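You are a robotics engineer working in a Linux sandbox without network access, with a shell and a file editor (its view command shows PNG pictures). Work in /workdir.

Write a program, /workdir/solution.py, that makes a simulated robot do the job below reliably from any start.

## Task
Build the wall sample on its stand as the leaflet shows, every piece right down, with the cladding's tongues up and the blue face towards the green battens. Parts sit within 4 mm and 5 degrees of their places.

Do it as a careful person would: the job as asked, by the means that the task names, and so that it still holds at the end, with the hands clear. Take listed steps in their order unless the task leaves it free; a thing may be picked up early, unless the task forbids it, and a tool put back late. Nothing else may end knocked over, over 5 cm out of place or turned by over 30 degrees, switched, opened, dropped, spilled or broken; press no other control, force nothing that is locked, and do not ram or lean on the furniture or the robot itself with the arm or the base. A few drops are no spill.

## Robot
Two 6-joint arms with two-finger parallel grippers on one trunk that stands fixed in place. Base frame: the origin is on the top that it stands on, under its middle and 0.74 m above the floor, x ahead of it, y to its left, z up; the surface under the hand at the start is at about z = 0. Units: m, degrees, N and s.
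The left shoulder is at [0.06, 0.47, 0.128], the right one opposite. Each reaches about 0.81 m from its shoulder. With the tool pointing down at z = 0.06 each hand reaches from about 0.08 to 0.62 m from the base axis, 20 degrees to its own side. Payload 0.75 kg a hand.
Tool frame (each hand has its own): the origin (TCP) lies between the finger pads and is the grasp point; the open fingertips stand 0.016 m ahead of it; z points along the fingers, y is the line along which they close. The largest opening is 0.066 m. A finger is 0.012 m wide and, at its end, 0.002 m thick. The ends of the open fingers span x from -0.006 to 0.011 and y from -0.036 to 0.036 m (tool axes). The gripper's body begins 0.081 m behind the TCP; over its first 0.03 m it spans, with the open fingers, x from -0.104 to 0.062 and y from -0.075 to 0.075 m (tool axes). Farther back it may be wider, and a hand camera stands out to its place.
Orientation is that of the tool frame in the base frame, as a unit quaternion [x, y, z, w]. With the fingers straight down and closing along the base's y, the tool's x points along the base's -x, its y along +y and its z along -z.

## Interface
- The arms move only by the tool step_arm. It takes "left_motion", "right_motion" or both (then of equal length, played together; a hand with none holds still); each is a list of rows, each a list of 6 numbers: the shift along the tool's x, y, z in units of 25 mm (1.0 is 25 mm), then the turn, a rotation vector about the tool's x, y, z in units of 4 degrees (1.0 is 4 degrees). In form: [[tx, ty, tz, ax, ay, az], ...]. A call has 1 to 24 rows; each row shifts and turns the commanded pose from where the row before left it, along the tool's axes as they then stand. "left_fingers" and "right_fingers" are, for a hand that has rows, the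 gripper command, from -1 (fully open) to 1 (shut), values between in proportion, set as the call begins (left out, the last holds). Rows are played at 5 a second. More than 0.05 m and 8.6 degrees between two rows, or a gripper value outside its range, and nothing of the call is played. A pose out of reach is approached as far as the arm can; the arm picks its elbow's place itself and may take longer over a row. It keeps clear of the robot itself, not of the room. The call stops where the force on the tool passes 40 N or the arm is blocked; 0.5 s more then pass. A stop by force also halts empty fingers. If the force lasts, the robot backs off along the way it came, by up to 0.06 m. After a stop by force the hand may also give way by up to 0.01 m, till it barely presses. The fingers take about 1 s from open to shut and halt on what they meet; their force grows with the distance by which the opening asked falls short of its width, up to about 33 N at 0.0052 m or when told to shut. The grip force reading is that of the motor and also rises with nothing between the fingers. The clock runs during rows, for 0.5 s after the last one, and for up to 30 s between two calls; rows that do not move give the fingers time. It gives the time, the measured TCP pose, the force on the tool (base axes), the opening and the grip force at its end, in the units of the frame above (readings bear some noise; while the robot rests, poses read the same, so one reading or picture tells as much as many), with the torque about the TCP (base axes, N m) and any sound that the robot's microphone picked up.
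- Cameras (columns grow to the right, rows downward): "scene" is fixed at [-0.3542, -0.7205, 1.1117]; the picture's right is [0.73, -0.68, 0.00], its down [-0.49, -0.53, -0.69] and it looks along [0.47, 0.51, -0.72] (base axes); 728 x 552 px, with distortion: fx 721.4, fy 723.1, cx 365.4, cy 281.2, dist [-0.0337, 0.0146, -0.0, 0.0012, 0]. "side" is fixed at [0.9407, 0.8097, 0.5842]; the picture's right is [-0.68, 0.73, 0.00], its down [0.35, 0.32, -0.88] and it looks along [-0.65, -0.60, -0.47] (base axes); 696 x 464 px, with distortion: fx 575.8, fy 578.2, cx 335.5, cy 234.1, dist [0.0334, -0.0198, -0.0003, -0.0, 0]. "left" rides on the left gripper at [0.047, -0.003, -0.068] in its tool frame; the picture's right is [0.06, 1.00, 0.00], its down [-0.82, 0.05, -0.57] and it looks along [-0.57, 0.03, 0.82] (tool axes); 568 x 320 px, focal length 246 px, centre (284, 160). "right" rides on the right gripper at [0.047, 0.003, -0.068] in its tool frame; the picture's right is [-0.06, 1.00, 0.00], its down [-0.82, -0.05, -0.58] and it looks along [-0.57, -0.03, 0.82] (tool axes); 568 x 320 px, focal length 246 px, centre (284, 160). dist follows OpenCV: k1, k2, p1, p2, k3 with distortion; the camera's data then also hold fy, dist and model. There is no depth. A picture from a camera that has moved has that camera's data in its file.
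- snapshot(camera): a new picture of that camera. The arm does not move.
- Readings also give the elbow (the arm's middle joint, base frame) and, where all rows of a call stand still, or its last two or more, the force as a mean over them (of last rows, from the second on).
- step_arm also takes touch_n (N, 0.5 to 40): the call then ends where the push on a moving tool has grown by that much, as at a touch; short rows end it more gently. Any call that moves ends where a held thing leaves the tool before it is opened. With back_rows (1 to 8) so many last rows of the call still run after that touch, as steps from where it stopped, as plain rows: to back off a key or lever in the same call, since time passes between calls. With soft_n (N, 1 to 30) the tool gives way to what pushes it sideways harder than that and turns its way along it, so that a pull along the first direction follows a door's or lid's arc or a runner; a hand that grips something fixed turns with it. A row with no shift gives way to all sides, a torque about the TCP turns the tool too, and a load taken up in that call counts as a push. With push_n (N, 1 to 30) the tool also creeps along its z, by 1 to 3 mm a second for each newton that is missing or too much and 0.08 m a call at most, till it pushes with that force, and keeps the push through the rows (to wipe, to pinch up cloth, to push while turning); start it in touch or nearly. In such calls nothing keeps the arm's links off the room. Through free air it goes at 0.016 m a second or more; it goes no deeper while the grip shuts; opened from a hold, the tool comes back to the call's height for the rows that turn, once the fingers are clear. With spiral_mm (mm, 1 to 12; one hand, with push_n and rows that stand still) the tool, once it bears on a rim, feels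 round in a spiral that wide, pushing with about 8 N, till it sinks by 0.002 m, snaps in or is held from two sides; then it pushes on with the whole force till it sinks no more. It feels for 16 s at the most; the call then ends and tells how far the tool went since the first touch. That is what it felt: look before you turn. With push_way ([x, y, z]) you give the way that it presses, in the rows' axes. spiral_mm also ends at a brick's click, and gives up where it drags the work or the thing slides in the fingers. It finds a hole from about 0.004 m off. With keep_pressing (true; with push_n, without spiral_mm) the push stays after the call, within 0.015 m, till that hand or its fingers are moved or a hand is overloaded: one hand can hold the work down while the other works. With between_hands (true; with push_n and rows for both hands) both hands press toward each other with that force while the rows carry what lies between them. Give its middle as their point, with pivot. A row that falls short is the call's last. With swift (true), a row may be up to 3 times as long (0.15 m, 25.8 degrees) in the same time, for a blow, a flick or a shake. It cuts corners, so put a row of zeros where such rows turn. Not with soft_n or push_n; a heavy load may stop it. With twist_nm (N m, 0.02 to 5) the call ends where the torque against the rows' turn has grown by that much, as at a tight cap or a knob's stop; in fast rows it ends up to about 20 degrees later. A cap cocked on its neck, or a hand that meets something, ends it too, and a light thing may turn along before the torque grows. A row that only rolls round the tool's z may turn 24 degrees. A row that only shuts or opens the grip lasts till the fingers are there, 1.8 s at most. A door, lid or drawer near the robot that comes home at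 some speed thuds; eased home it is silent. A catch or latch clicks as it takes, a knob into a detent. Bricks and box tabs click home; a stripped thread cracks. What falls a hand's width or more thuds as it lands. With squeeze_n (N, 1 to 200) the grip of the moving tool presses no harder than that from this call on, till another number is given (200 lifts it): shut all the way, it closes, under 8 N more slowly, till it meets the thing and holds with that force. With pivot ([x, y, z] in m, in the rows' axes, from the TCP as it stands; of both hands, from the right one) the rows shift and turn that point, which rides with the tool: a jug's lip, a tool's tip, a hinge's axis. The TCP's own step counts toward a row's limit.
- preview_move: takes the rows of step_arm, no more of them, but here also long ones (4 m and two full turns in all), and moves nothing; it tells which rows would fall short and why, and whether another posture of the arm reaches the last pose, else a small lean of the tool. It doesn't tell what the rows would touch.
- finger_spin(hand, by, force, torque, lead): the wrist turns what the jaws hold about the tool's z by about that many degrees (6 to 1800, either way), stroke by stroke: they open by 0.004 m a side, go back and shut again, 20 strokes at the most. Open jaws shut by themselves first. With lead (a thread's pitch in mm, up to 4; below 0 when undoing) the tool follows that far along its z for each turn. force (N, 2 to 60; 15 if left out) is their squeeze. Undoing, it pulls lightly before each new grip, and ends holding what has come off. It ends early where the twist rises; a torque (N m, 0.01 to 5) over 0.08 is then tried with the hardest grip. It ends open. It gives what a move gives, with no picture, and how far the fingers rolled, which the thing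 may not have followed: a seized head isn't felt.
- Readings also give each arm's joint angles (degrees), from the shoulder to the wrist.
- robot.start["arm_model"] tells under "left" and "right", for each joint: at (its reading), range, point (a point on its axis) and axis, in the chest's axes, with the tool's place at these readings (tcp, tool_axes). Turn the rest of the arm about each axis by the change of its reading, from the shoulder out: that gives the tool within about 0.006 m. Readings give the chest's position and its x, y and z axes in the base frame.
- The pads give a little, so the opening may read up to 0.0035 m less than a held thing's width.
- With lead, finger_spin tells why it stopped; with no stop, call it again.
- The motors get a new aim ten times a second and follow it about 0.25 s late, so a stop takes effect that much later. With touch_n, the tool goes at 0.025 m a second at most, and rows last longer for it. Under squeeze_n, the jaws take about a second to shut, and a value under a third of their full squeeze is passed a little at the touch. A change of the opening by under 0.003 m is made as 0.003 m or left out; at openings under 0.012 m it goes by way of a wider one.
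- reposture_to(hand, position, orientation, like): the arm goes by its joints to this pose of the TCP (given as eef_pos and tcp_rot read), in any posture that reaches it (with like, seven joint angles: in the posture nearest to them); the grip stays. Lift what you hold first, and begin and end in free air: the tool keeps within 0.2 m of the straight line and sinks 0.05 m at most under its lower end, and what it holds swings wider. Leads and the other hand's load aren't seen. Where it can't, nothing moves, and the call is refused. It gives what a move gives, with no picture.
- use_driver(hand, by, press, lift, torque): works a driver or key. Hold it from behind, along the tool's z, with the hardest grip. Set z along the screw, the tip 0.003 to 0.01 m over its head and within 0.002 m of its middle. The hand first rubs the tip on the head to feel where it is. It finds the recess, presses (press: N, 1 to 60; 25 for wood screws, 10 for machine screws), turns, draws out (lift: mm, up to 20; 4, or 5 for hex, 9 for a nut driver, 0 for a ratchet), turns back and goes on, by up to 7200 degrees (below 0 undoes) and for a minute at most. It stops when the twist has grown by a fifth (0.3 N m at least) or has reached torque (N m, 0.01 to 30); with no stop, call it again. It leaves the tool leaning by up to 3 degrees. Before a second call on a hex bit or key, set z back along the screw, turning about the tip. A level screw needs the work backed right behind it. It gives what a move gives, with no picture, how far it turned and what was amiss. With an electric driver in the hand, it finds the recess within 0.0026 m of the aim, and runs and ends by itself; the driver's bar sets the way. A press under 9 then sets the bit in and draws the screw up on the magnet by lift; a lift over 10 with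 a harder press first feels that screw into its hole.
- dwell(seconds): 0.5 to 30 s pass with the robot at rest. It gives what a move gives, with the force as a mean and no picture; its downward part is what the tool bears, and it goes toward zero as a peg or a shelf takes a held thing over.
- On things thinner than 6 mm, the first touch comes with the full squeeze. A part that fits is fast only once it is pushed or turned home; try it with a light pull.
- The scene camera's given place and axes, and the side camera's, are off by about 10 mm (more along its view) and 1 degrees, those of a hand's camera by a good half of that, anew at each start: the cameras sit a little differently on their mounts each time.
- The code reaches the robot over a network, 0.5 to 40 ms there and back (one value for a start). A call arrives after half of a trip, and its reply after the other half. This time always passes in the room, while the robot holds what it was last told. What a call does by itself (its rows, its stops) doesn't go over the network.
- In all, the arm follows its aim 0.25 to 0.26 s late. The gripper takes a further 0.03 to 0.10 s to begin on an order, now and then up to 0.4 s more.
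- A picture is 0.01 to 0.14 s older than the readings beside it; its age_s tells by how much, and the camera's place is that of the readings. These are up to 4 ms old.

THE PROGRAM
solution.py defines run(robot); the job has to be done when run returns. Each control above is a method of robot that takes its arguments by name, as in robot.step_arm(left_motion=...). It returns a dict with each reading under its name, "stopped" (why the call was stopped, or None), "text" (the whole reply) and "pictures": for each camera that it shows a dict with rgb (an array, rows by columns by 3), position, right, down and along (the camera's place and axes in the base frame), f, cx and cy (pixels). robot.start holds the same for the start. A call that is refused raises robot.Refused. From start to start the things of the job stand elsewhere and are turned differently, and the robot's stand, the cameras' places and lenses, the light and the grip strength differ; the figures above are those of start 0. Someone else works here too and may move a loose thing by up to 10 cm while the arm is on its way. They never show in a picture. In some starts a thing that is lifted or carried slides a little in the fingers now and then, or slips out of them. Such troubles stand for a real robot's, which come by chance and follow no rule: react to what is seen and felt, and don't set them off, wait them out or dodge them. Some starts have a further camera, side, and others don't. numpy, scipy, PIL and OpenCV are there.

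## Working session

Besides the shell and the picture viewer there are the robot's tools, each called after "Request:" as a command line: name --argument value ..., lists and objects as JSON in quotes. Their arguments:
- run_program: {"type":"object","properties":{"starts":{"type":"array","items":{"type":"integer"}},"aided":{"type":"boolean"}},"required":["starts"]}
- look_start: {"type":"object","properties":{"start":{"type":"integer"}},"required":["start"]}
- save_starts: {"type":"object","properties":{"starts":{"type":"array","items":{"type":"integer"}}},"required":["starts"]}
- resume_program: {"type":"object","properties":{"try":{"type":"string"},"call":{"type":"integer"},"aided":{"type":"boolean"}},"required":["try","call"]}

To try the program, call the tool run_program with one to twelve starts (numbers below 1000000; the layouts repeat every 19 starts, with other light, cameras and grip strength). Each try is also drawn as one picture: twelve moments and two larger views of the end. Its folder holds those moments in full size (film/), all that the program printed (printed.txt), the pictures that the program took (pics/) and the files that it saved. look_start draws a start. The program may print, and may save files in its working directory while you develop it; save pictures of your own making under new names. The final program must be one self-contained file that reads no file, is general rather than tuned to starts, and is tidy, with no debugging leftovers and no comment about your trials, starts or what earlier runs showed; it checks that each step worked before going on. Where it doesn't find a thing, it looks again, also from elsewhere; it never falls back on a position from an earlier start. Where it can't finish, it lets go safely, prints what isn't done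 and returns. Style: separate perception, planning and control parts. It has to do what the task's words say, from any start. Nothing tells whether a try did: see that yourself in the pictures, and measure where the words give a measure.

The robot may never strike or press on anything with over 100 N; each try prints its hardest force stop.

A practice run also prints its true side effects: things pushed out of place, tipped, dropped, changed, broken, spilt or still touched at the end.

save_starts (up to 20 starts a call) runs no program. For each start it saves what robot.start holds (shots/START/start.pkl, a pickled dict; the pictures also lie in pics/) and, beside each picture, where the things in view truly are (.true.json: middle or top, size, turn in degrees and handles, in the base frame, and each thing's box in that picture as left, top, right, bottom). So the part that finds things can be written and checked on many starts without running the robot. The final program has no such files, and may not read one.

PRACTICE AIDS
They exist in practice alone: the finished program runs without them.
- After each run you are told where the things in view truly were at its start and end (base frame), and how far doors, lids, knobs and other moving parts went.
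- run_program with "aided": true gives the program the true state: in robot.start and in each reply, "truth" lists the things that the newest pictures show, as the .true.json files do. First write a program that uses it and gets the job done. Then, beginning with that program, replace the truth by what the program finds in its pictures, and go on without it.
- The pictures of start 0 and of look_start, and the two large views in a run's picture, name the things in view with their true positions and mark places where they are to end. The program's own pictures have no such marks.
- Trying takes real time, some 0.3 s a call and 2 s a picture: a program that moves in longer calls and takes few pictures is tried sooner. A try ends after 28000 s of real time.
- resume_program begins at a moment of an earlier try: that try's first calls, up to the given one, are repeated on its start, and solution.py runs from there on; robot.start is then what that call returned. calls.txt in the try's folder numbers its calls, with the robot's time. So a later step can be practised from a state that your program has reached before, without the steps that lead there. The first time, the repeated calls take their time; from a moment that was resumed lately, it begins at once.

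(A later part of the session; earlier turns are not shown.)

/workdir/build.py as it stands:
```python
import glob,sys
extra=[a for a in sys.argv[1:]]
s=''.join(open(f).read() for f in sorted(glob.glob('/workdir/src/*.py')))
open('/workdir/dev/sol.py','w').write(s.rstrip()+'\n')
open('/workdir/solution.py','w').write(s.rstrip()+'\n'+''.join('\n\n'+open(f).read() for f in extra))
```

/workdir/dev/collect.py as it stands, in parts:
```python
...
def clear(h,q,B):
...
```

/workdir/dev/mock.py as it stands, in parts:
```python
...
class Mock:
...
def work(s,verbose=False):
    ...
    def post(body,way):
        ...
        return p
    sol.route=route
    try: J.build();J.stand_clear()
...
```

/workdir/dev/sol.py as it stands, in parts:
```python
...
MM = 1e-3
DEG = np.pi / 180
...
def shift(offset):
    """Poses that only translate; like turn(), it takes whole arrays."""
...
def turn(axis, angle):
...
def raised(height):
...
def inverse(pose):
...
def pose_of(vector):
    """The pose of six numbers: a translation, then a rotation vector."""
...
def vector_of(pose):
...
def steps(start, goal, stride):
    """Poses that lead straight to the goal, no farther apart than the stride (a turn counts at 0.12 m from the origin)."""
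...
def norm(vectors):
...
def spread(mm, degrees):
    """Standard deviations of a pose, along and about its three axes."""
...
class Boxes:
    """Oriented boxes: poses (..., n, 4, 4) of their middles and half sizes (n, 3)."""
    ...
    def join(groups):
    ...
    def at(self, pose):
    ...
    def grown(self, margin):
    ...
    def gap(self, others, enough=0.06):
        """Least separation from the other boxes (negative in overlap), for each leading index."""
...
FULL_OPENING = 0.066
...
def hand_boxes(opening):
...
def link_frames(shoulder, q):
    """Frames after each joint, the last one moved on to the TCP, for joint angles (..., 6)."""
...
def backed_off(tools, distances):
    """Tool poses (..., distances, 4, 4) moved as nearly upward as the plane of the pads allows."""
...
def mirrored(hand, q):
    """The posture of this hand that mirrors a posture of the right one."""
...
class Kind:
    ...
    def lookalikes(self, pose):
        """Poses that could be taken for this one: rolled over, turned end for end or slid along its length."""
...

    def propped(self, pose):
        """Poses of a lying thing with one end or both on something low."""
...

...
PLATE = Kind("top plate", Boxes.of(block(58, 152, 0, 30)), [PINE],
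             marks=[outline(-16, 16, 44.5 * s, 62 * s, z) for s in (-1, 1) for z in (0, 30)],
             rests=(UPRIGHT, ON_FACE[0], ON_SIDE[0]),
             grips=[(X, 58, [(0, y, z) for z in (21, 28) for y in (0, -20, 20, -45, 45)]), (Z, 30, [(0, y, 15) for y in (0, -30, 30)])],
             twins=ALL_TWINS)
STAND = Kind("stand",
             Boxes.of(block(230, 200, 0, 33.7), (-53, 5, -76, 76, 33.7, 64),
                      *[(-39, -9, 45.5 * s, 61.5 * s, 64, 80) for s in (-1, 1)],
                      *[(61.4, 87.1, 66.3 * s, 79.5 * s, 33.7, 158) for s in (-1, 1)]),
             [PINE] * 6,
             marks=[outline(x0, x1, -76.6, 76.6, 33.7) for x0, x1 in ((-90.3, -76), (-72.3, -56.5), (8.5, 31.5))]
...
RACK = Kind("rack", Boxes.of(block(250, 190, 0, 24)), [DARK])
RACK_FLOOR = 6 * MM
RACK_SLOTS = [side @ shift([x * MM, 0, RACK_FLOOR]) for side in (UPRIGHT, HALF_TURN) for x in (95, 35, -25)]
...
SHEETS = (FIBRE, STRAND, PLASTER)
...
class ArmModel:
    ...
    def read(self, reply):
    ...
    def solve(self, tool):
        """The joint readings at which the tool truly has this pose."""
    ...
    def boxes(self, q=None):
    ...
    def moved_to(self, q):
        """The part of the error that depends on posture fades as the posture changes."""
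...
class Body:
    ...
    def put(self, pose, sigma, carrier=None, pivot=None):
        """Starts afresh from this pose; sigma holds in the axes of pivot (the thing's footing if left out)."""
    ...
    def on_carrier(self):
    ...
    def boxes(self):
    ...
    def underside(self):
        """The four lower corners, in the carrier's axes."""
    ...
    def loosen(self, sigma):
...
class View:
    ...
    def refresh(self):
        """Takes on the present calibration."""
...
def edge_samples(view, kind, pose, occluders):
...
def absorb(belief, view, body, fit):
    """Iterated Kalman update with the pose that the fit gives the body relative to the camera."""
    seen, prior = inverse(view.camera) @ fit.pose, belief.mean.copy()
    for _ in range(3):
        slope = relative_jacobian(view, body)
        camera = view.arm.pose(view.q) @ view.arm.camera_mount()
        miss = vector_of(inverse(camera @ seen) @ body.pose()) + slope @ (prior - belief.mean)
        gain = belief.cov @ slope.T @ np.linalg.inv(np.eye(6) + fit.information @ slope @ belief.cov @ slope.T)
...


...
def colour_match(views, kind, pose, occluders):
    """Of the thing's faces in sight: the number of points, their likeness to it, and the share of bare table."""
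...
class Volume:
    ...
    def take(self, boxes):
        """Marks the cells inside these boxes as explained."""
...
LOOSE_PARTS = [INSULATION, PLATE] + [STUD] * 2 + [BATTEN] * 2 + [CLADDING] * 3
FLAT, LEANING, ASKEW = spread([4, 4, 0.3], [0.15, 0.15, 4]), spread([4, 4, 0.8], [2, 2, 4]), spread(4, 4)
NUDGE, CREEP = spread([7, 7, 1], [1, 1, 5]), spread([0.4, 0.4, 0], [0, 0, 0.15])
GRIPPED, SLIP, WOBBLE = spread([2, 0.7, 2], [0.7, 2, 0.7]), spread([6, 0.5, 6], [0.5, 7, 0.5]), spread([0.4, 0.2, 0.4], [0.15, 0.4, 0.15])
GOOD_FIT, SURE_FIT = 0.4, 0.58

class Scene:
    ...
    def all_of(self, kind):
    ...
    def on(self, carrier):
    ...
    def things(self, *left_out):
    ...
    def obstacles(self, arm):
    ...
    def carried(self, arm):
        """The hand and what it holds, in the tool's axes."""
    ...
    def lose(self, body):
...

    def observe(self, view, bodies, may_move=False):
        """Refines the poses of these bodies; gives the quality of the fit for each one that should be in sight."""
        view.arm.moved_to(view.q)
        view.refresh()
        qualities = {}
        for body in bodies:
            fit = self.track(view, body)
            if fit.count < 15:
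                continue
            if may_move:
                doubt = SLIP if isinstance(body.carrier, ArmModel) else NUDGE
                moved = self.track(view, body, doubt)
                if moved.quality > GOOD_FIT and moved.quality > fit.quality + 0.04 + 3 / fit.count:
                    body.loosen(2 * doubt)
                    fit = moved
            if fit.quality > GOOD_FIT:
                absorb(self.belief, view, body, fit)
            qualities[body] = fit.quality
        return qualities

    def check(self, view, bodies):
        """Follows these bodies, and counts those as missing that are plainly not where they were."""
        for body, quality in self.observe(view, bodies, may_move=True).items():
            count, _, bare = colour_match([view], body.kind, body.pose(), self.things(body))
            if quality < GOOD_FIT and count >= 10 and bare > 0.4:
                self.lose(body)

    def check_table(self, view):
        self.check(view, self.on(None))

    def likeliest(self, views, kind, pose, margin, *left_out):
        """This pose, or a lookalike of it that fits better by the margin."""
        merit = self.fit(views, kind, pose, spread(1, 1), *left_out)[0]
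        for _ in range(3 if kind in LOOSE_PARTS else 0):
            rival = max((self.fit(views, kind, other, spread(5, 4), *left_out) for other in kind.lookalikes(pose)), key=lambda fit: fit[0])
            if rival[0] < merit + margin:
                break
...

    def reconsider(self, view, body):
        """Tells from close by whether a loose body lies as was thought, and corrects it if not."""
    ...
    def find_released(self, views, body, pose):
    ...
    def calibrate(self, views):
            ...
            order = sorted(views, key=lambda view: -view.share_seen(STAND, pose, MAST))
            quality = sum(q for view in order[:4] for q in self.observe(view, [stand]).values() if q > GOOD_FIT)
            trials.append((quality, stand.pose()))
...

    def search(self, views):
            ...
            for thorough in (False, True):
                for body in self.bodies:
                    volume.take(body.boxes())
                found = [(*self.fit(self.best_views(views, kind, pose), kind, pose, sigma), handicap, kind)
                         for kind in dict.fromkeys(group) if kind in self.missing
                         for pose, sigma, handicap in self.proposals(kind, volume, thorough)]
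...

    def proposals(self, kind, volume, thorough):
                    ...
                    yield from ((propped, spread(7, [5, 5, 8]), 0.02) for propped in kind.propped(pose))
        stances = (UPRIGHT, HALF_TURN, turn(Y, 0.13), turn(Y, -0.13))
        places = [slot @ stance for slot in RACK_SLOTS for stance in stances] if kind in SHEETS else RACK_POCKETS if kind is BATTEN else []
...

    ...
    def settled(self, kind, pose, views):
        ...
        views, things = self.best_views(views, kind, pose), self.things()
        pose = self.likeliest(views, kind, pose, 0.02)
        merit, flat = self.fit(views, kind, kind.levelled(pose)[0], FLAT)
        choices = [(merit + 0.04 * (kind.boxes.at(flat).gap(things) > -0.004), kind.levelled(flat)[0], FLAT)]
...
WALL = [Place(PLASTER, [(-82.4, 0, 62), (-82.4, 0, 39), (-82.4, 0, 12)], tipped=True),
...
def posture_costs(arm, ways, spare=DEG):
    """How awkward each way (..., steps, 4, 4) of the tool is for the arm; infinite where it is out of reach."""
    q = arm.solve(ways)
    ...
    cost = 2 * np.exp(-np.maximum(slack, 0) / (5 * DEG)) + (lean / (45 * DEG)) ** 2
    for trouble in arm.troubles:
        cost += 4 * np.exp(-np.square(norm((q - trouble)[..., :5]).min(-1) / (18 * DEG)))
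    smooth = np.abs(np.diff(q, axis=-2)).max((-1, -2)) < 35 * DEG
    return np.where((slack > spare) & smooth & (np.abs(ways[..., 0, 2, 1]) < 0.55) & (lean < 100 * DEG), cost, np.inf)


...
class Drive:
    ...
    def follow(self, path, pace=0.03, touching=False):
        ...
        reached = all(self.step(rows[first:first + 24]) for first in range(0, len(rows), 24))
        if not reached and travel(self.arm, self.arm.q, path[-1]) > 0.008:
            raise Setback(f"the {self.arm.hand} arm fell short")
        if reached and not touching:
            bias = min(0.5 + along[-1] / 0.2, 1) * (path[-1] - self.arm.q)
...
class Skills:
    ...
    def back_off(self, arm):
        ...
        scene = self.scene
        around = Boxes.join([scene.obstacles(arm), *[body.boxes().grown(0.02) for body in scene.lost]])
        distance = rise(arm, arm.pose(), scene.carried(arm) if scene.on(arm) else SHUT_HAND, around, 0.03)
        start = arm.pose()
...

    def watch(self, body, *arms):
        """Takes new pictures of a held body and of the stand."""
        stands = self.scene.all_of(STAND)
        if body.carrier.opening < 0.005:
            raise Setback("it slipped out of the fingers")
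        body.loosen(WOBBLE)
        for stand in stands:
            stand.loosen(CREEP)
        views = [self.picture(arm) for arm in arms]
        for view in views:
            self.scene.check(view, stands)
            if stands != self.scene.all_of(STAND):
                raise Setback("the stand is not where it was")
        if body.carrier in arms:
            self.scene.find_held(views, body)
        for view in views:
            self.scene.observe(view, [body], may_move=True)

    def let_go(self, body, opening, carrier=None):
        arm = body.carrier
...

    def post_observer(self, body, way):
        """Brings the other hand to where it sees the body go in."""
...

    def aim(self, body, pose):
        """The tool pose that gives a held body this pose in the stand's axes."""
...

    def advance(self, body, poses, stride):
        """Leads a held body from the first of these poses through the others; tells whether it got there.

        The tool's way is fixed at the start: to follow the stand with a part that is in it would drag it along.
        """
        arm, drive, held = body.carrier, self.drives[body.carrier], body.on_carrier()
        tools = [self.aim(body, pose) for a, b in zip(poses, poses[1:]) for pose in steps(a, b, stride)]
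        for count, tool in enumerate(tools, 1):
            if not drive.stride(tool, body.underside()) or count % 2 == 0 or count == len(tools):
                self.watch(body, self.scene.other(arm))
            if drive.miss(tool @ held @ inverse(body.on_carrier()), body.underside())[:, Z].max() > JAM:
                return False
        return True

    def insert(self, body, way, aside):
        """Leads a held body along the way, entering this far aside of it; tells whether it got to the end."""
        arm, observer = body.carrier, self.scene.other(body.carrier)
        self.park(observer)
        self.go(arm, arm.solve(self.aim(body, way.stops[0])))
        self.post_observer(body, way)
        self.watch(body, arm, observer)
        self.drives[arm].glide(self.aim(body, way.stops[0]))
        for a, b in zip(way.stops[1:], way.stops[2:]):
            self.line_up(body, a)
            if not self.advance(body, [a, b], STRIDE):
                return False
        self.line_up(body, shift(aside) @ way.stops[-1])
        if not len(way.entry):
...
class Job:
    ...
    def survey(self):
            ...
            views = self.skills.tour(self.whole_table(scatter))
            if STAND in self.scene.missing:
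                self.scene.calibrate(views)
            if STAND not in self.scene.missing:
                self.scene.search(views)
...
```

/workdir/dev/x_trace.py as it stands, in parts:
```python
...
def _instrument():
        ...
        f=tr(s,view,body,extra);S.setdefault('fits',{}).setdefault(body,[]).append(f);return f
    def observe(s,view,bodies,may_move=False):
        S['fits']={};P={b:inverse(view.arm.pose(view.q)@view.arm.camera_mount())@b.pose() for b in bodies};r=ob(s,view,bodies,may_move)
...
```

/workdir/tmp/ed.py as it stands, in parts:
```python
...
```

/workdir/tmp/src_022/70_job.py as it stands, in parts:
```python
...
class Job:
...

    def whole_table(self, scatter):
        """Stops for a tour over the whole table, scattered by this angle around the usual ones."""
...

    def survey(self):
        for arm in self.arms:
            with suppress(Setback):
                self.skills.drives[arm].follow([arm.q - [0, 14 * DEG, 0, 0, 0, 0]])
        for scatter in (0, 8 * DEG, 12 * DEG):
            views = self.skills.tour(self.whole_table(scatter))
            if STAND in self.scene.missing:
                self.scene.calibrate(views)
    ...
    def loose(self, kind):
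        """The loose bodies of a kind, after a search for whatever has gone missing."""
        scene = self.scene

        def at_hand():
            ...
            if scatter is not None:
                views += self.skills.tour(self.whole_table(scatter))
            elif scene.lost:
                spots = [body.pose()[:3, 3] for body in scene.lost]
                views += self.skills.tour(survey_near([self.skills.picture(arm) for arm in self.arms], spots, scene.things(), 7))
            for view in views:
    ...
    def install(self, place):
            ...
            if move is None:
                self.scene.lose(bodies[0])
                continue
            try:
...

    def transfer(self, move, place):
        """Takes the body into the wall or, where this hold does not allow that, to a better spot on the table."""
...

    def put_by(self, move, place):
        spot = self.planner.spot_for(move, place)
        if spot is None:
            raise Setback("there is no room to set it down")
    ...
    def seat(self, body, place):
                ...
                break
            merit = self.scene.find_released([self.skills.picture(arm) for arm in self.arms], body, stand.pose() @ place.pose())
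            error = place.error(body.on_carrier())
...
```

```bash
cd /workdir && cat > tmp/q9.py <<'E'
import re,glob,numpy as np,collections
R=collections.defaultdict(list)
for f in sorted(glob.glob('runs/02[02]*/trace.txt')):
    L=open(f).read().split('\n')
    for i,l in enumerate(L):
        if re.search(r'^ *\d+ +\d+ +seat \w',l): name=l.split()[3]
        m=re.search(r'find_released -> merit (\S+) off',l)
        if m:
            n=sum(int(re.search(r' n(\d+)',x).group(1)) for x in L[i-2:i] if ' see ' in x and 'stand' not in x)
            R[name].append((n,float(m.group(1))))
for k,v in R.items(): print(k,len(v),sorted(v)[:12])
E
python3 tmp/q9.py; grep -h "next_move ->" runs/02[02]*/trace.txt | grep -o "cost[0-9]*" | sed s/cost// | sort -n | uniq -c | awk '{printf "%s:%s ",$2,$1}'
```

```text
plasterboard 24 [(42, 0.56), (72, 0.53), (73, 0.6), (78, 0.68), (80, 0.59), (85, 0.59), (88, 0.72), (89, 0.71), (91, 0.64), (91, 0.69), (92, 0.6), (92, 0.66)]
strand 24 [(78, 0.45), (88, 0.42), (89, 0.39), (91, 0.4), (93, 0.48), (95, 0.46), (100, 0.4), (102, 0.47), (104, 0.41), (104, 0.43), (105, 0.38), (106, 0.43)]
cladding 94 [(0, 0.0), (46, 0.39), (60, 0.43), (68, 0.51), (97, 0.49), (98, 0.4), (102, 0.49), (103, 0.48), (105, 0.47), (106, 0.54), (112, 0.47), (114, 0.5)]
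batten 46 [(26, 0.3), (52, 0.43), (53, 0.54), (55, 0.59), (57, 0.54), (60, 0.55), (60, 0.67), (60, 0.68), (61, 0.62), (62, 0.58), (63, 0.63), (65, 0.55)]
fibre 23 [(125, 0.4), (130, 0.54), (132, 0.56), (135, 0.52), (135, 0.53), (139, 0.51), (140, 0.57), (144, 0.45), (145, 0.46), (147, 0.55), (149, 0.61), (152, 0.51)]
insulation 23 [(62, 0.64), (75, 0.73), (104, 0.63), (106, 0.67), (109, 0.64), (119, 0.67), (123, 0.58), (126, 0.63), (130, 0.6), (130, 0.62), (132, 0.61), (133, 0.62)]
stud 46 [(45, 0.58), (45, 0.66), (52, 0.51), (54, 0.62), (60, 0.7), (65, 0.62), (65, 0.69), (66, 0.51), (73, 0.66), (75, 0.57), (75, 0.71), (75, 0.72)]
top 21 [(116, 0.64), (128, 0.64), (135, 0.61), (137, 0.67), (138, 0.72), (143, 0.7), (144, 0.66), (144, 0.68), (145, 0.64), (147, 0.66), (151, 0.69), (153, 0.54)]
1:26 2:51 3:64 4:36 5:51 6:31 7:10 8:17 9:18 10:7 11:5 12:7 13:9 14:7 15:5 16:6 17:1 18:2 19:3 20:5 21:2 23:4 26:3 29:1 30:1 32:1 34:1 38:1 42:1 46:1 50:1 51:1 54:1 55:1 56:1 57:3 58:1 59:1 
```

```bash
cd /workdir/tmp && cat > e7.py <<'E'
from ed import *
# tabu
sub(P,'''    for trouble in arm.troubles:
        cost += 4 * np.exp(-np.square(norm((q - trouble)[..., :5]).min(-1) / (18 * DEG)))
    smooth = np.abs(np.diff(q, axis=-2)).max((-1, -2)) < 35 * DEG
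    return np.where((slack > spare) & smooth & (np.abs(ways[..., 0, 2, 1]) < 0.55) & (lean < 100 * DEG), cost, np.inf)
''','''    troubles = sum(np.exp(-np.square(norm((q - trouble)[..., :5]).min(-1) / (18 * DEG))) for trouble in arm.troubles)
    smooth = np.abs(np.diff(q, axis=-2)).max((-1, -2)) < 35 * DEG
    feasible = (slack > spare) & smooth & (np.abs(ways[..., 0, 2, 1]) < 0.55) & (lean < 100 * DEG) & (troubles < 1.5)
    return np.where(feasible, cost + 4 * troubles, np.inf)
''')
sub(P,'''for the arm; infinite where it is out of reach."""''','''for the arm; infinite where it is out of reach or failed twice."""''')
sub(C,'''path[-1]) > 0.008:
''','''path[-1]) > 0.008:
            self.arm.troubles.append(path[-1])
''')
# fits, strict checks
between(S,'    def observe(','    def likeliest(','''    def observe(self, view, bodies, may_move=False):
        """Refines the poses of these bodies; gives the fit for each one that should be in sight."""
        view.arm.moved_to(view.q)
        view.refresh()
        fits = {}
        for body in bodies:
            fit = self.track(view, body)
            if fit.count < 15:
                continue
            if may_move:
                doubt = SLIP if isinstance(body.carrier, ArmModel) else NUDGE
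                moved = self.track(view, body, doubt)
                if moved.quality > GOOD_FIT and moved.quality > fit.quality + 0.04 + 3 / fit.count:
                    body.loosen(2 * doubt)
                    fit = moved
            if fit.quality > GOOD_FIT:
                absorb(self.belief, view, body, fit)
            fits[body] = fit
        return fits

    def check(self, view, bodies, least=POOR_FIT):
        """Follows these bodies; those count as missing that fit worse than least or have left the table bare."""
        for body, fit in self.observe(view, bodies, may_move=True).items():
            count, _, bare = colour_match([view], body.kind, body.pose(), self.things(body))
            if fit.quality < least and fit.count >= 40 or fit.quality < GOOD_FIT and count >= 10 and bare > 0.4:
                self.lose(body)

    def check_table(self, view):
        self.check(view, self.on(None), 0)

''')
sub(S,'GOOD_FIT, SURE_FIT = 0.4, 0.58','POOR_FIT, GOOD_FIT, SURE_FIT = 0.3, 0.4, 0.58')
sub(S,'''sum(q for view in order[:4] for q in self.observe(view, [stand]).values() if q > GOOD_FIT)''','''sum(fit.quality for view in order[:4] for fit in self.observe(view, [stand]).values() if fit.quality > GOOD_FIT)''')
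# stances
sub(S,'''        for _ in range(3 if kind in LOOSE_PARTS else 0):
            rival = max((self.fit(views, kind, other, spread(5, 4), *left_out) for other in kind.lookalikes(pose)), key=lambda fit: fit[0])
''','''        for _ in range(3):
            others = kind.leanings(pose) if kind in SHEETS else kind.lookalikes(pose)
            rival = max((self.fit(views, kind, other, spread(5, 4), *left_out) for other in others), key=lambda fit: fit[0])
''')
sub(S,'''        pose = self.likeliest(views, kind, pose, 0.02)
''','''        if kind in LOOSE_PARTS:
            pose = self.likeliest(views, kind, pose, 0.02)
''')
sub(T,'''    def propped(self, pose):''','''    def leanings(self, pose):
        """Poses of a sheet on edge that has tipped one way or the other, as far as the rack lets it."""
        corners = self.boxes.at(pose).corners().reshape(-1, 3)
        foot = shift(corners[np.argsort(corners[:, Z])[:len(corners) // 2]].mean(0))
        return [foot @ pose_of(np.r_[0, 0, 0, np.cross([0, 0, angle], pose[:3, X])]) @ inverse(foot) @ pose for angle in (-RACK_LEAN, RACK_LEAN)]

    def propped(self, pose):''')
sub(T,'RACK_FLOOR = 6 * MM','RACK_FLOOR, RACK_LEAN = 6 * MM, 7.5 * DEG')
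sub(S,'turn(Y, 0.13), turn(Y, -0.13)','turn(Y, RACK_LEAN), turn(Y, -RACK_LEAN)')
# moved stand
sub(S,'''                for body in self.bodies:
                    volume.take(body.boxes())
''','''                for body in self.bodies:
                    if body.carrier not in self.lost:
                        volume.take(body.boxes())
''')
sub(K,'''        around = Boxes.join([scene.obstacles(arm), *[body.boxes().grown(0.02) for body in scene.lost]])
''','''        doubtful = [body.boxes().grown([0.1, 0.1, 0.02] if body.kind is STAND else 0.02) for body in scene.lost]
        around = Boxes.join([scene.obstacles(arm), *doubtful])
''')
between(K,'    def watch(','    def let_go(','''    def watch(self, body, *arms):
        """Takes new pictures of a held body and of the stand."""
        scene = self.scene
        if body.carrier.opening < 0.005:
            raise Setback("it slipped out of the fingers")
        body.loosen(WOBBLE)
        for stand in scene.all_of(STAND):
            stand.loosen(CREEP)
        views = [self.picture(arm) for arm in arms]
        for view in views:
            scene.check(view, scene.all_of(STAND))
        if STAND in scene.missing:
            raise Setback("the stand is not where it was")
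        if body.carrier in arms:
            scene.find_held(views, body)
        for view in views:
            scene.observe(view, [body], may_move=True)

''')
between(K,'    def post_observer(','    def aim(self, body, pose)','''    def post(self, observer, body, pose, swept):
        """Brings a free hand, clear of the swept boxes, to where it sees the body at this pose."""
        self.drives[observer].fingers(FULL_OPENING)
        for posture in viewpoints(self.scene, self.picture(observer), body, pose, swept)[:4]:
            try:
                return self.go(observer, posture)
            except Setback as reason:
                print(f"Trying another viewpoint: {reason}.")

    def post_observer(self, body, way):
        """Brings the other hand to where it sees the body go in."""
        arm, stand = body.carrier, self.scene.all_of(STAND)[0].pose()
        poses = stand @ np.r_[raised([0.04]) @ way.stops[0], way.poses()]
        postures = [arm.q, *arm.solve(poses @ inverse(body.on_carrier()))]
        swept = Boxes.join([arm.foot(), body.kind.boxes.at(poses[1]), *[arm.boxes(q) for q in postures]])
        self.post(self.scene.other(arm), body, stand @ way.stops[-1], swept)

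    def pictures_of(self, body, pose):
        """Pictures from both hands, and from better places as long as they would show too little of the body at this pose."""
        views = [self.picture(arm) for arm in self.arms]
        for arm, other in (self.arms, self.arms[::-1]):
            if sum(len(edge_samples(view, body.kind, pose, self.scene.things(body)).weight) for view in views) < 40:
                with suppress(Setback):
                    self.park(other)
                    self.post(arm, body, pose, Boxes.join([other.boxes(), other.foot()]))
                    views.append(self.picture(arm))
        return views

''')
between(K,'    def advance(','        for a, b in zip(way.stops[1:], way.stops[2:])','''    def advance(self, body, poses, stride):
        """Leads a held body from the first of these poses through the others; tells whether it got there.

        Its way is fixed at the start: to follow the stand with a part that is in it would drag it along.
        """
        arm, drive, stand = body.carrier, self.drives[body.carrier], self.scene.all_of(STAND)[0].pose()
        goals = [stand @ pose for a, b in zip(poses, poses[1:]) for pose in steps(a, b, stride)]
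        for count, goal in enumerate(goals, 1):
            down = drive.stride(goal @ inverse(body.on_carrier()), body.underside())
            if not down or count % 2 == 0 or count == len(goals):
                self.watch(body, self.scene.other(arm))
            if drive.miss(goal @ inverse(body.on_carrier()), body.underside())[:, Z].max() > JAM + 0.003 * down:
                return False
        return True

    def insert(self, body, way, aside):
        """Leads a held body along the way, entering this far aside of it; tells whether it got to the end."""
        arm, observer = body.carrier, self.scene.other(body.carrier)
        self.park(observer)
        first = self.aim(body, way.stops[0])
        hover = rise(arm, first, self.scene.carried(arm), self.scene.things(body), 0.055)
        self.go(arm, arm.solve(backed_off(first, [hover])[0]))
        self.post_observer(body, way)
        for _ in range(2):
            self.watch(body, arm, observer)
            self.drives[arm].glide(self.aim(body, way.stops[0]))
''')
sub(J,'''self.scene.find_released([self.skills.picture(arm) for arm in self.arms], body, stand.pose() @ place.pose())''','''self.scene.find_released(self.skills.pictures_of(body, stand.pose() @ place.pose()), body, stand.pose() @ place.pose())''')
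between(J,'    def whole_table(','    def survey(','''    def whole_table(self, arms, scatter):
        """Stops for a tour over the whole table, scattered by this angle around the usual ones."""
        return [(arm, np.clip(q + self.scene.rng.uniform(-1, 1, 6) * [1, 0, 0, 1, 0, 3] * scatter, *arm.range))
                for arm in arms for q in mirrored(arm.hand, SURVEY)]

''')
sub(J,'self.skills.tour(self.whole_table(scatter))\n            if STAND','self.skills.tour(self.whole_table(self.arms, scatter))\n            if STAND')
sub(J,'''"""The loose bodies of a kind, after a search for whatever has gone missing."""
        scene = self.scene
''','''"""The loose bodies of a kind, after a search with the free hands for whatever has gone missing."""
        scene, arms = self.scene, [arm for arm in self.arms if not self.scene.on(arm)]
''')
sub(J,'views += self.skills.tour(self.whole_table(scatter))','views += self.skills.tour(self.whole_table(arms, scatter))')
sub(J,'[self.skills.picture(arm) for arm in self.arms], spots','[self.skills.picture(arm) for arm in arms], spots')
sub(J,'''        for arm in self.arms:
            arm.troubles.clear()
        for _ in range(self.ATTEMPTS):
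''','''        self.forget_troubles()
        for _ in range(self.ATTEMPTS):
''')
sub(J,'''                self.scene.lose(bodies[0])
''','''                self.forget_troubles()
                self.scene.lose(bodies[0])
''')
sub(J,'''    def transfer(self''','''    def forget_troubles(self):
        for arm in self.arms:
            arm.troubles.clear()

    def transfer(self''')
sub(J,'''    def put_by(self, move, place):
''','''    def put_by(self, move, place):
        self.loose(STAND)
''')
E
python3 e7.py && cd .. && python3 build.py dev/x_trace.py && sed -n '/def install/,/def stand_clear/p' src/70_job.py | head -5; cat > tmp/q10.py <<'E'
import sys;sys.path[:0]=['/workdir/dev']
from st import *
np.set_printoptions(suppress=True,precision=1,linewidth=200)
S,v,D=moment('022_start65',968);P=Planner(S)
for k in range(5):
    m=P.next_move(WALL[-1],[b for b in S.all_of(PLATE)])
    if m is None: print(None);break
    q=m.arm.solve(m.tool());T=link_frames(m.arm.shoulder,q)[-1]
    print(m.arm.hand,m.width,round(m.cost),m.skew/DEG,m.grasp[:3,3]/MM,q/DEG,[round(hand_boxes(m.opening()).at(T).gap(m.arm.foot()[[j]])/MM) for j in range(3)])
    m.arm.troubles+=[m.arm.solve(raised(.02)@m.tool())]*2
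for run,n in (('022_start57',118),('022_start74',116),('019_start36',124),('022_start65',650),('022_start60',128)):
    n=max(m for m in moments(run) if m<=n);S,v,D=moment(run,n)
    for b in S.bodies:
        if b.kind in SHEETS and b.carrier is None:
            b.loosen(LEANING/2);S.check_table(v);p=b.pose()
            if b in S.bodies: S.reconsider(v,b);print(run,b.kind.name,vector_of(inverse(p)@b.pose())/spread(1,1),np.arccos(abs(b.pose()[2,2]))/DEG)
E
python3 tmp/q10.py
```

```text
    def install(self, place):
        self.forget_troubles()
        for _ in range(self.ATTEMPTS):
            bodies = self.loose(place.kind)
            move = self.planner.next_move(place, bodies)
right 0.058 26 [0. 0.] [ 0. 45. 28.] [  22.    13.8  143.8   38.8   78.7 -162.1] [2, 60, 12]
right 0.058 12 [ 0. 13.] [ 0.  0. 28.] [ 52.6  -4.  145.7  28.5  64.   61.9] [25, 60, 29]
right 0.058 17 [0. 8.] [ 0.  0. 28.] [ 72.4 -12.2 146.6   8.   55.6  92.5] [26, 60, 36]
right 0.058 25 [ -0. -13.] [ 0. 20. 28.] [ 72.9  -8.4 143.3   0.2  60.7 -82.3] [25, 60, 40]
right 0.058 25 [ 0. 13.] [ 0.  0. 28.] [ 42.1   3.6 146.   37.6  70.2  45.8] [24, 60, 20]
022_start57 fibre board [0. 0. 0. 0. 0. 0.] 0.10100585642010657
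022_start57 strand board [-0.1 -0.7 -0.4  0.4 -7.5 -0.1] 0.4703096762986874
022_start74 fibre board [0. 0. 0. 0. 0. 0.] 0.10526568776622793
022_start74 strand board [-0.3  0.2 -0.  -0.3  7.6  0. ] 0.2738690996428975
019_start36 fibre board [0. 0. 0. 0. 0. 0.] 0.06286048500456279
019_start36 strand board [0. 0. 0. 0. 0. 0.] 7.986286250894769
022_start65 fibre board [0. 0. 0. 0. 0. 0.] 0.08047042245099494
022_start60 fibre board [-0.  0.  0.  0.  0.  0.] 0.15725194746319401
022_start60 strand board [0. 0. 0. 0. 0. 0.] 0.17111086082735333
```

```bash
cd /workdir/tmp && cat > e8.py <<'E'
from ed import *
sub(J,'''        self.loose(STAND)
''','''        if STAND in self.scene.missing:
            self.loose(STAND)
''')
E
python3 e8.py && cd .. && sed -i "s/    sol.route=route/    sol.route=route;pp=K.post\n    def post2(o,b,*a):\n        if not isinstance(b.carrier,ArmModel): out.append('LOOK')\n        pp(o,b,*a)\n    K.post=post2/" dev/mock.py && timeout 575 python3 dev/mock.py 14 8 0 1 2 3 4 5 6 9 10 11 2>&1 | cut -c1-700
```

```text
14: pl.L12@1=19 pl.L12@45=8 [0.9-12] st.L15@45=6 [0.9-12] cl.R19@30=8 [1.4+34] LOOK cl.R19@21=5 [0.8+74] cl.R19@48=8~[ 0. 21.] [0.8+114] ba.L38@0=3 [1.3|12] ba.L38@44=8~[ 0. 21.] [1.3|12] fi.L22@7=2 [0.9+12] in.R58@45=13 in.L60@7=5 [1.0|64] st.L30@30=5 [1.0|64] st.R45@14=9 st.L30@21=3 [1.4|64] to.R58@45=9 [0.8|184] calls 495 rows 3327 pics 278 61s
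8: pl.L12@7=16 pl.R12@14=2 [0.9+12] st.L15@30=5 [1.0+12] cl.L19@30=11 cl.L19@14=3 [1.0-34] cl.R19@0=56 cl.R19@30=15 cl.L19@14=3 [0.9+74] cl.R19@0=56 cl.R19@21=12 cl.L19@14=2 [0.9+114] ba.L38@30=3 [1.0|12] ba.L38@45=13 ba.L38@14=2 [0.9|12] fi.L22@21=5 [0.8+12] in.R60@30=5 [1.5|64] st.R16@45=6 [1.2|64] st.R16@45=5 [0.9|64] to.R58@30=12~[ 0. 13.] [0.8|184] calls 563 rows 3874 pics 300 98s
0: (gap 60/8/11) pl.L12@7=8 [0.9+12] st.L15@11=1 [1.1-12] cl.L19@30=23 [0.8+104] cl.L19@30=19 [0.9+108] cl.R19@21=13 cl.L19@30=6 [0.9+114] ba.L38@14=2 [1.4|12] ba.L38@45=14 ba.L38@14=3 [1.1|12] fi.L22@14=2 [0.9+12] in.R60@30=12 in.L60@7=4 [1.1|64] st.L30@30=4 [1.7|64] st.R30@45=5 [1.5|64] to.R58@30=6 [1.0|184] calls 459 rows 2990 pics 269 55s
1: pl.L12@7=58 pl.L12@21=57 pl.R12@45=6 [0.9-12] st.L15@21=57 st.R15@60=9 [1.4+12] cl.R19@0=17 [0.9+80] cl.R19@0=13 [0.9+74] cl.R19@45=17 cl.R19@0=5 [0.9+114] ba.L38@30=3 [1.1|12] ba.L25@154=21~[ 0. 13.] ba.L38@45=8 [0.9|12] fi.L22@21=58 fi.R22@45=23 fi.R22@7=4 [0.8+12] in.R60@21=2 [1.4|64] st.R16@30=3 [0.9|64] st.R45@14=12 st.R16@45=6 [1.4|64] to.R58@7=4 [0.8|184] calls 569 rows 3691 pics 303 78s
2: (gap 60/8/11) pl.L12@7=9 [0.9+12] st.L15@10=1 [1.0+12] cl.L19@21=4 [1.0+34] cl.R19@14=8 cl.L19@7=2 [0.8+74] cl.L19@30=3 [0.9+114] ba.L38@0=1 [1.2|12] ba.L38@0=2 [1.0|12] fi.L22@7=1 [0.9-12] in.R58@7=9 in.L60@21=3 [0.9|64] st.L16@21=2 [1.3|64] st.R30@45=7 [1.7|64] to.R58@17=13~[0. 8.] to.L58@7=2 [1.3|184] calls 478 rows 3107 pics 276 55s
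3: pl.L12@7=1 [0.8-12] st.L15@7=2 [1.1-12] cl.R19@14=3 [0.9-34] (gap 31/8/8) cl.R19@0=3 [1.0-74] cl.R19@30=5 [1.0+114] ba.L38@14=3 [1.1|12] ba.L38@124=9 [1.2|12] fi.L22@7=4 [0.8-12] in.R58@21=10 in.L60@30=3 [1.2|64] st.R16@30=6 [1.4|64] st.R16@45=6 [0.8|64] to.R58@14=16 to.L58@69=7 [0.8|184] calls 473 rows 3109 pics 270 53s
4: pl.L12@7=3 [0.9-12] st.L15@21=8 [0.8-12] cl.R19@14=3 [1.0-34] cl.R19@7=1 [1.0-74] cl.R19@7=1 [0.9-114] ba.L38@30=5 [0.9|12] ba.L38@45=6 [1.1|12] fi.L22@30=19 fi.R22@30=5 [1.5-12] in.R60@7=6 [1.6|64] st.R16@7=5 [1.0|64] st.R16@30=4 [1.2|64] to.R58@45=11 [1.2|184] calls 435 rows 2913 pics 264 56s
5: (gap 60/10/10) pl.L12@0=9 [0.9-12] st.L15@11=1 [1.3-12] cl.L19@14=5 [1.0-34] cl.R19@21=6 [0.9-74] cl.R19@21=6 [0.9-114] ba.L38@0=2 [2.0|12] ba.L38@0=1 [2.0|12] fi.L22@0=2 [0.9-12] in.R58@14=8 in.L60@14=2 [2.2|64] st.L16@14=3 [1.1|64] st.L16@30=3 [1.3|64] to.R58@0=10 to.L58@14=3 [0.8|184] calls 451 rows 2905 pics 270 51s
6: (gap 60/8/11) pl.L12@14=9 [1.0+12] st.L15@10=1 [1.4+12] cl.L19@21=5 [1.1+34] cl.L19@0=3 [1.1+74] cl.L19@31=4 [1.0-114] ba.L38@0=1 [0.9|12] ba.L38@7=3 [1.3|12] fi.L22@0=1 [1.2+12] in.R60@45=8 (gap 10/10/54) [0.8|64] st.R16@60=7 [0.9|64] st.R58@21=10 st.L16@30=4 [1.3|64] to.R58@14=9 to.L58@7=2 [1.2|184] calls 457 rows 2986 pics 270 48s
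9: pl.L12@6=1 [0.9-12] st.L15@14=3 [1.0-12] cl.R19@14=3 [1.1-34] cl.R19@0=2 [1.0-74] cl.R19@30=11 cl.R19@0=2 [0.9-114] ba.L38@21=3 [2.0|12] ba.L38@21=3 [1.4|12] fi.L22@7=5 [0.8-12] in.R58@0=13 in.L60@45=7 [1.1|64] st.R16@30=6 [1.3|64] st.L16@45=6 [2.0|64] to.R58@30=15 to.L58@7=6 [0.9|184] calls 474 rows 3086 pics 276 55s
10: pl.L12@1=1 [0.9-12] st.L15@7=2 [1.4-12] cl.R19@21=4 [0.9-34] cl.R19@14=3 [1.0-74] cl.R19@14=3 [0.9-114] ba.L38@14=2 [2.1|12] ba.L38@21=2 [2.0|12] fi.L22@7=4 [0.9-12] in.R60@0=11 in.L60@30=5 [1.5|64] st.L16@30=4 [1.9|64] st.L16@45=5 [1.2|64] (gap 60/8/8) to.R58@45=21 to.L58@111=6 [0.9|184] calls 458 rows 2984 pics 270 53s
11: pl.L12@0=3 [0.8-12] st.L15@21=17 st.R15@0=4 [1.2-12] cl.R19@14=3 [1.0-34] cl.R19@7=2 [0.9-74] cl.R19@0=8~[ 0. 30.] [0.9-114] ba.L25@14=21 ba.R25@30=14 [1.2|22] ba.L38@30=6 [1.0|12] fi.L22@21=17 fi.R22@21=4 [1.1-12] in.R60@14=3 [1.1|64] st.L16@45=6 [1.3|64] st.R16@30=3 [1.0|64] to.R58@14=5 [1.2|184] calls 488 rows 3370 pics 275 56s
```

```bash
cd /workdir && cat > dev/x_inject.py <<'E'


# ---- development: pretends that the stand was moved, by shifting what is believed of it ----
def _inject():
    import os
    when={'78':(1,(60,-55)),'79':(1,(-22,22)),'80':(3,(50,30)),'81':(10,(-30,-40))}.get(os.getcwd()[-2:]);n=[0];ins=Skills.insert
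    def insert(k,body,way,aside):
        n[0]+=1
        if when and n[0]==when[0]:
            st=k.scene.all_of(STAND)[0];st.put(shift([when[1][0]*MM,when[1][1]*MM,0])@st.pose(),spread([.5,.5,.2],[.1,.1,.2]));print('INJECTED')
        return ins(k,body,way,aside)
    Skills.insert=insert


_inject()
E
cat dev/x_trace.py dev/x_inject.py > dev/x_both.py && python3 build.py dev/x_both.py && rm -rf tmp/src_023 && cp -r src tmp/src_023 && python3 -c "import solution" && rm -rf st trace.txt ctl.pkl; df -h /workdir | tail -1
```

```text
/dev/vda        252G   14G   68G  17% /
```

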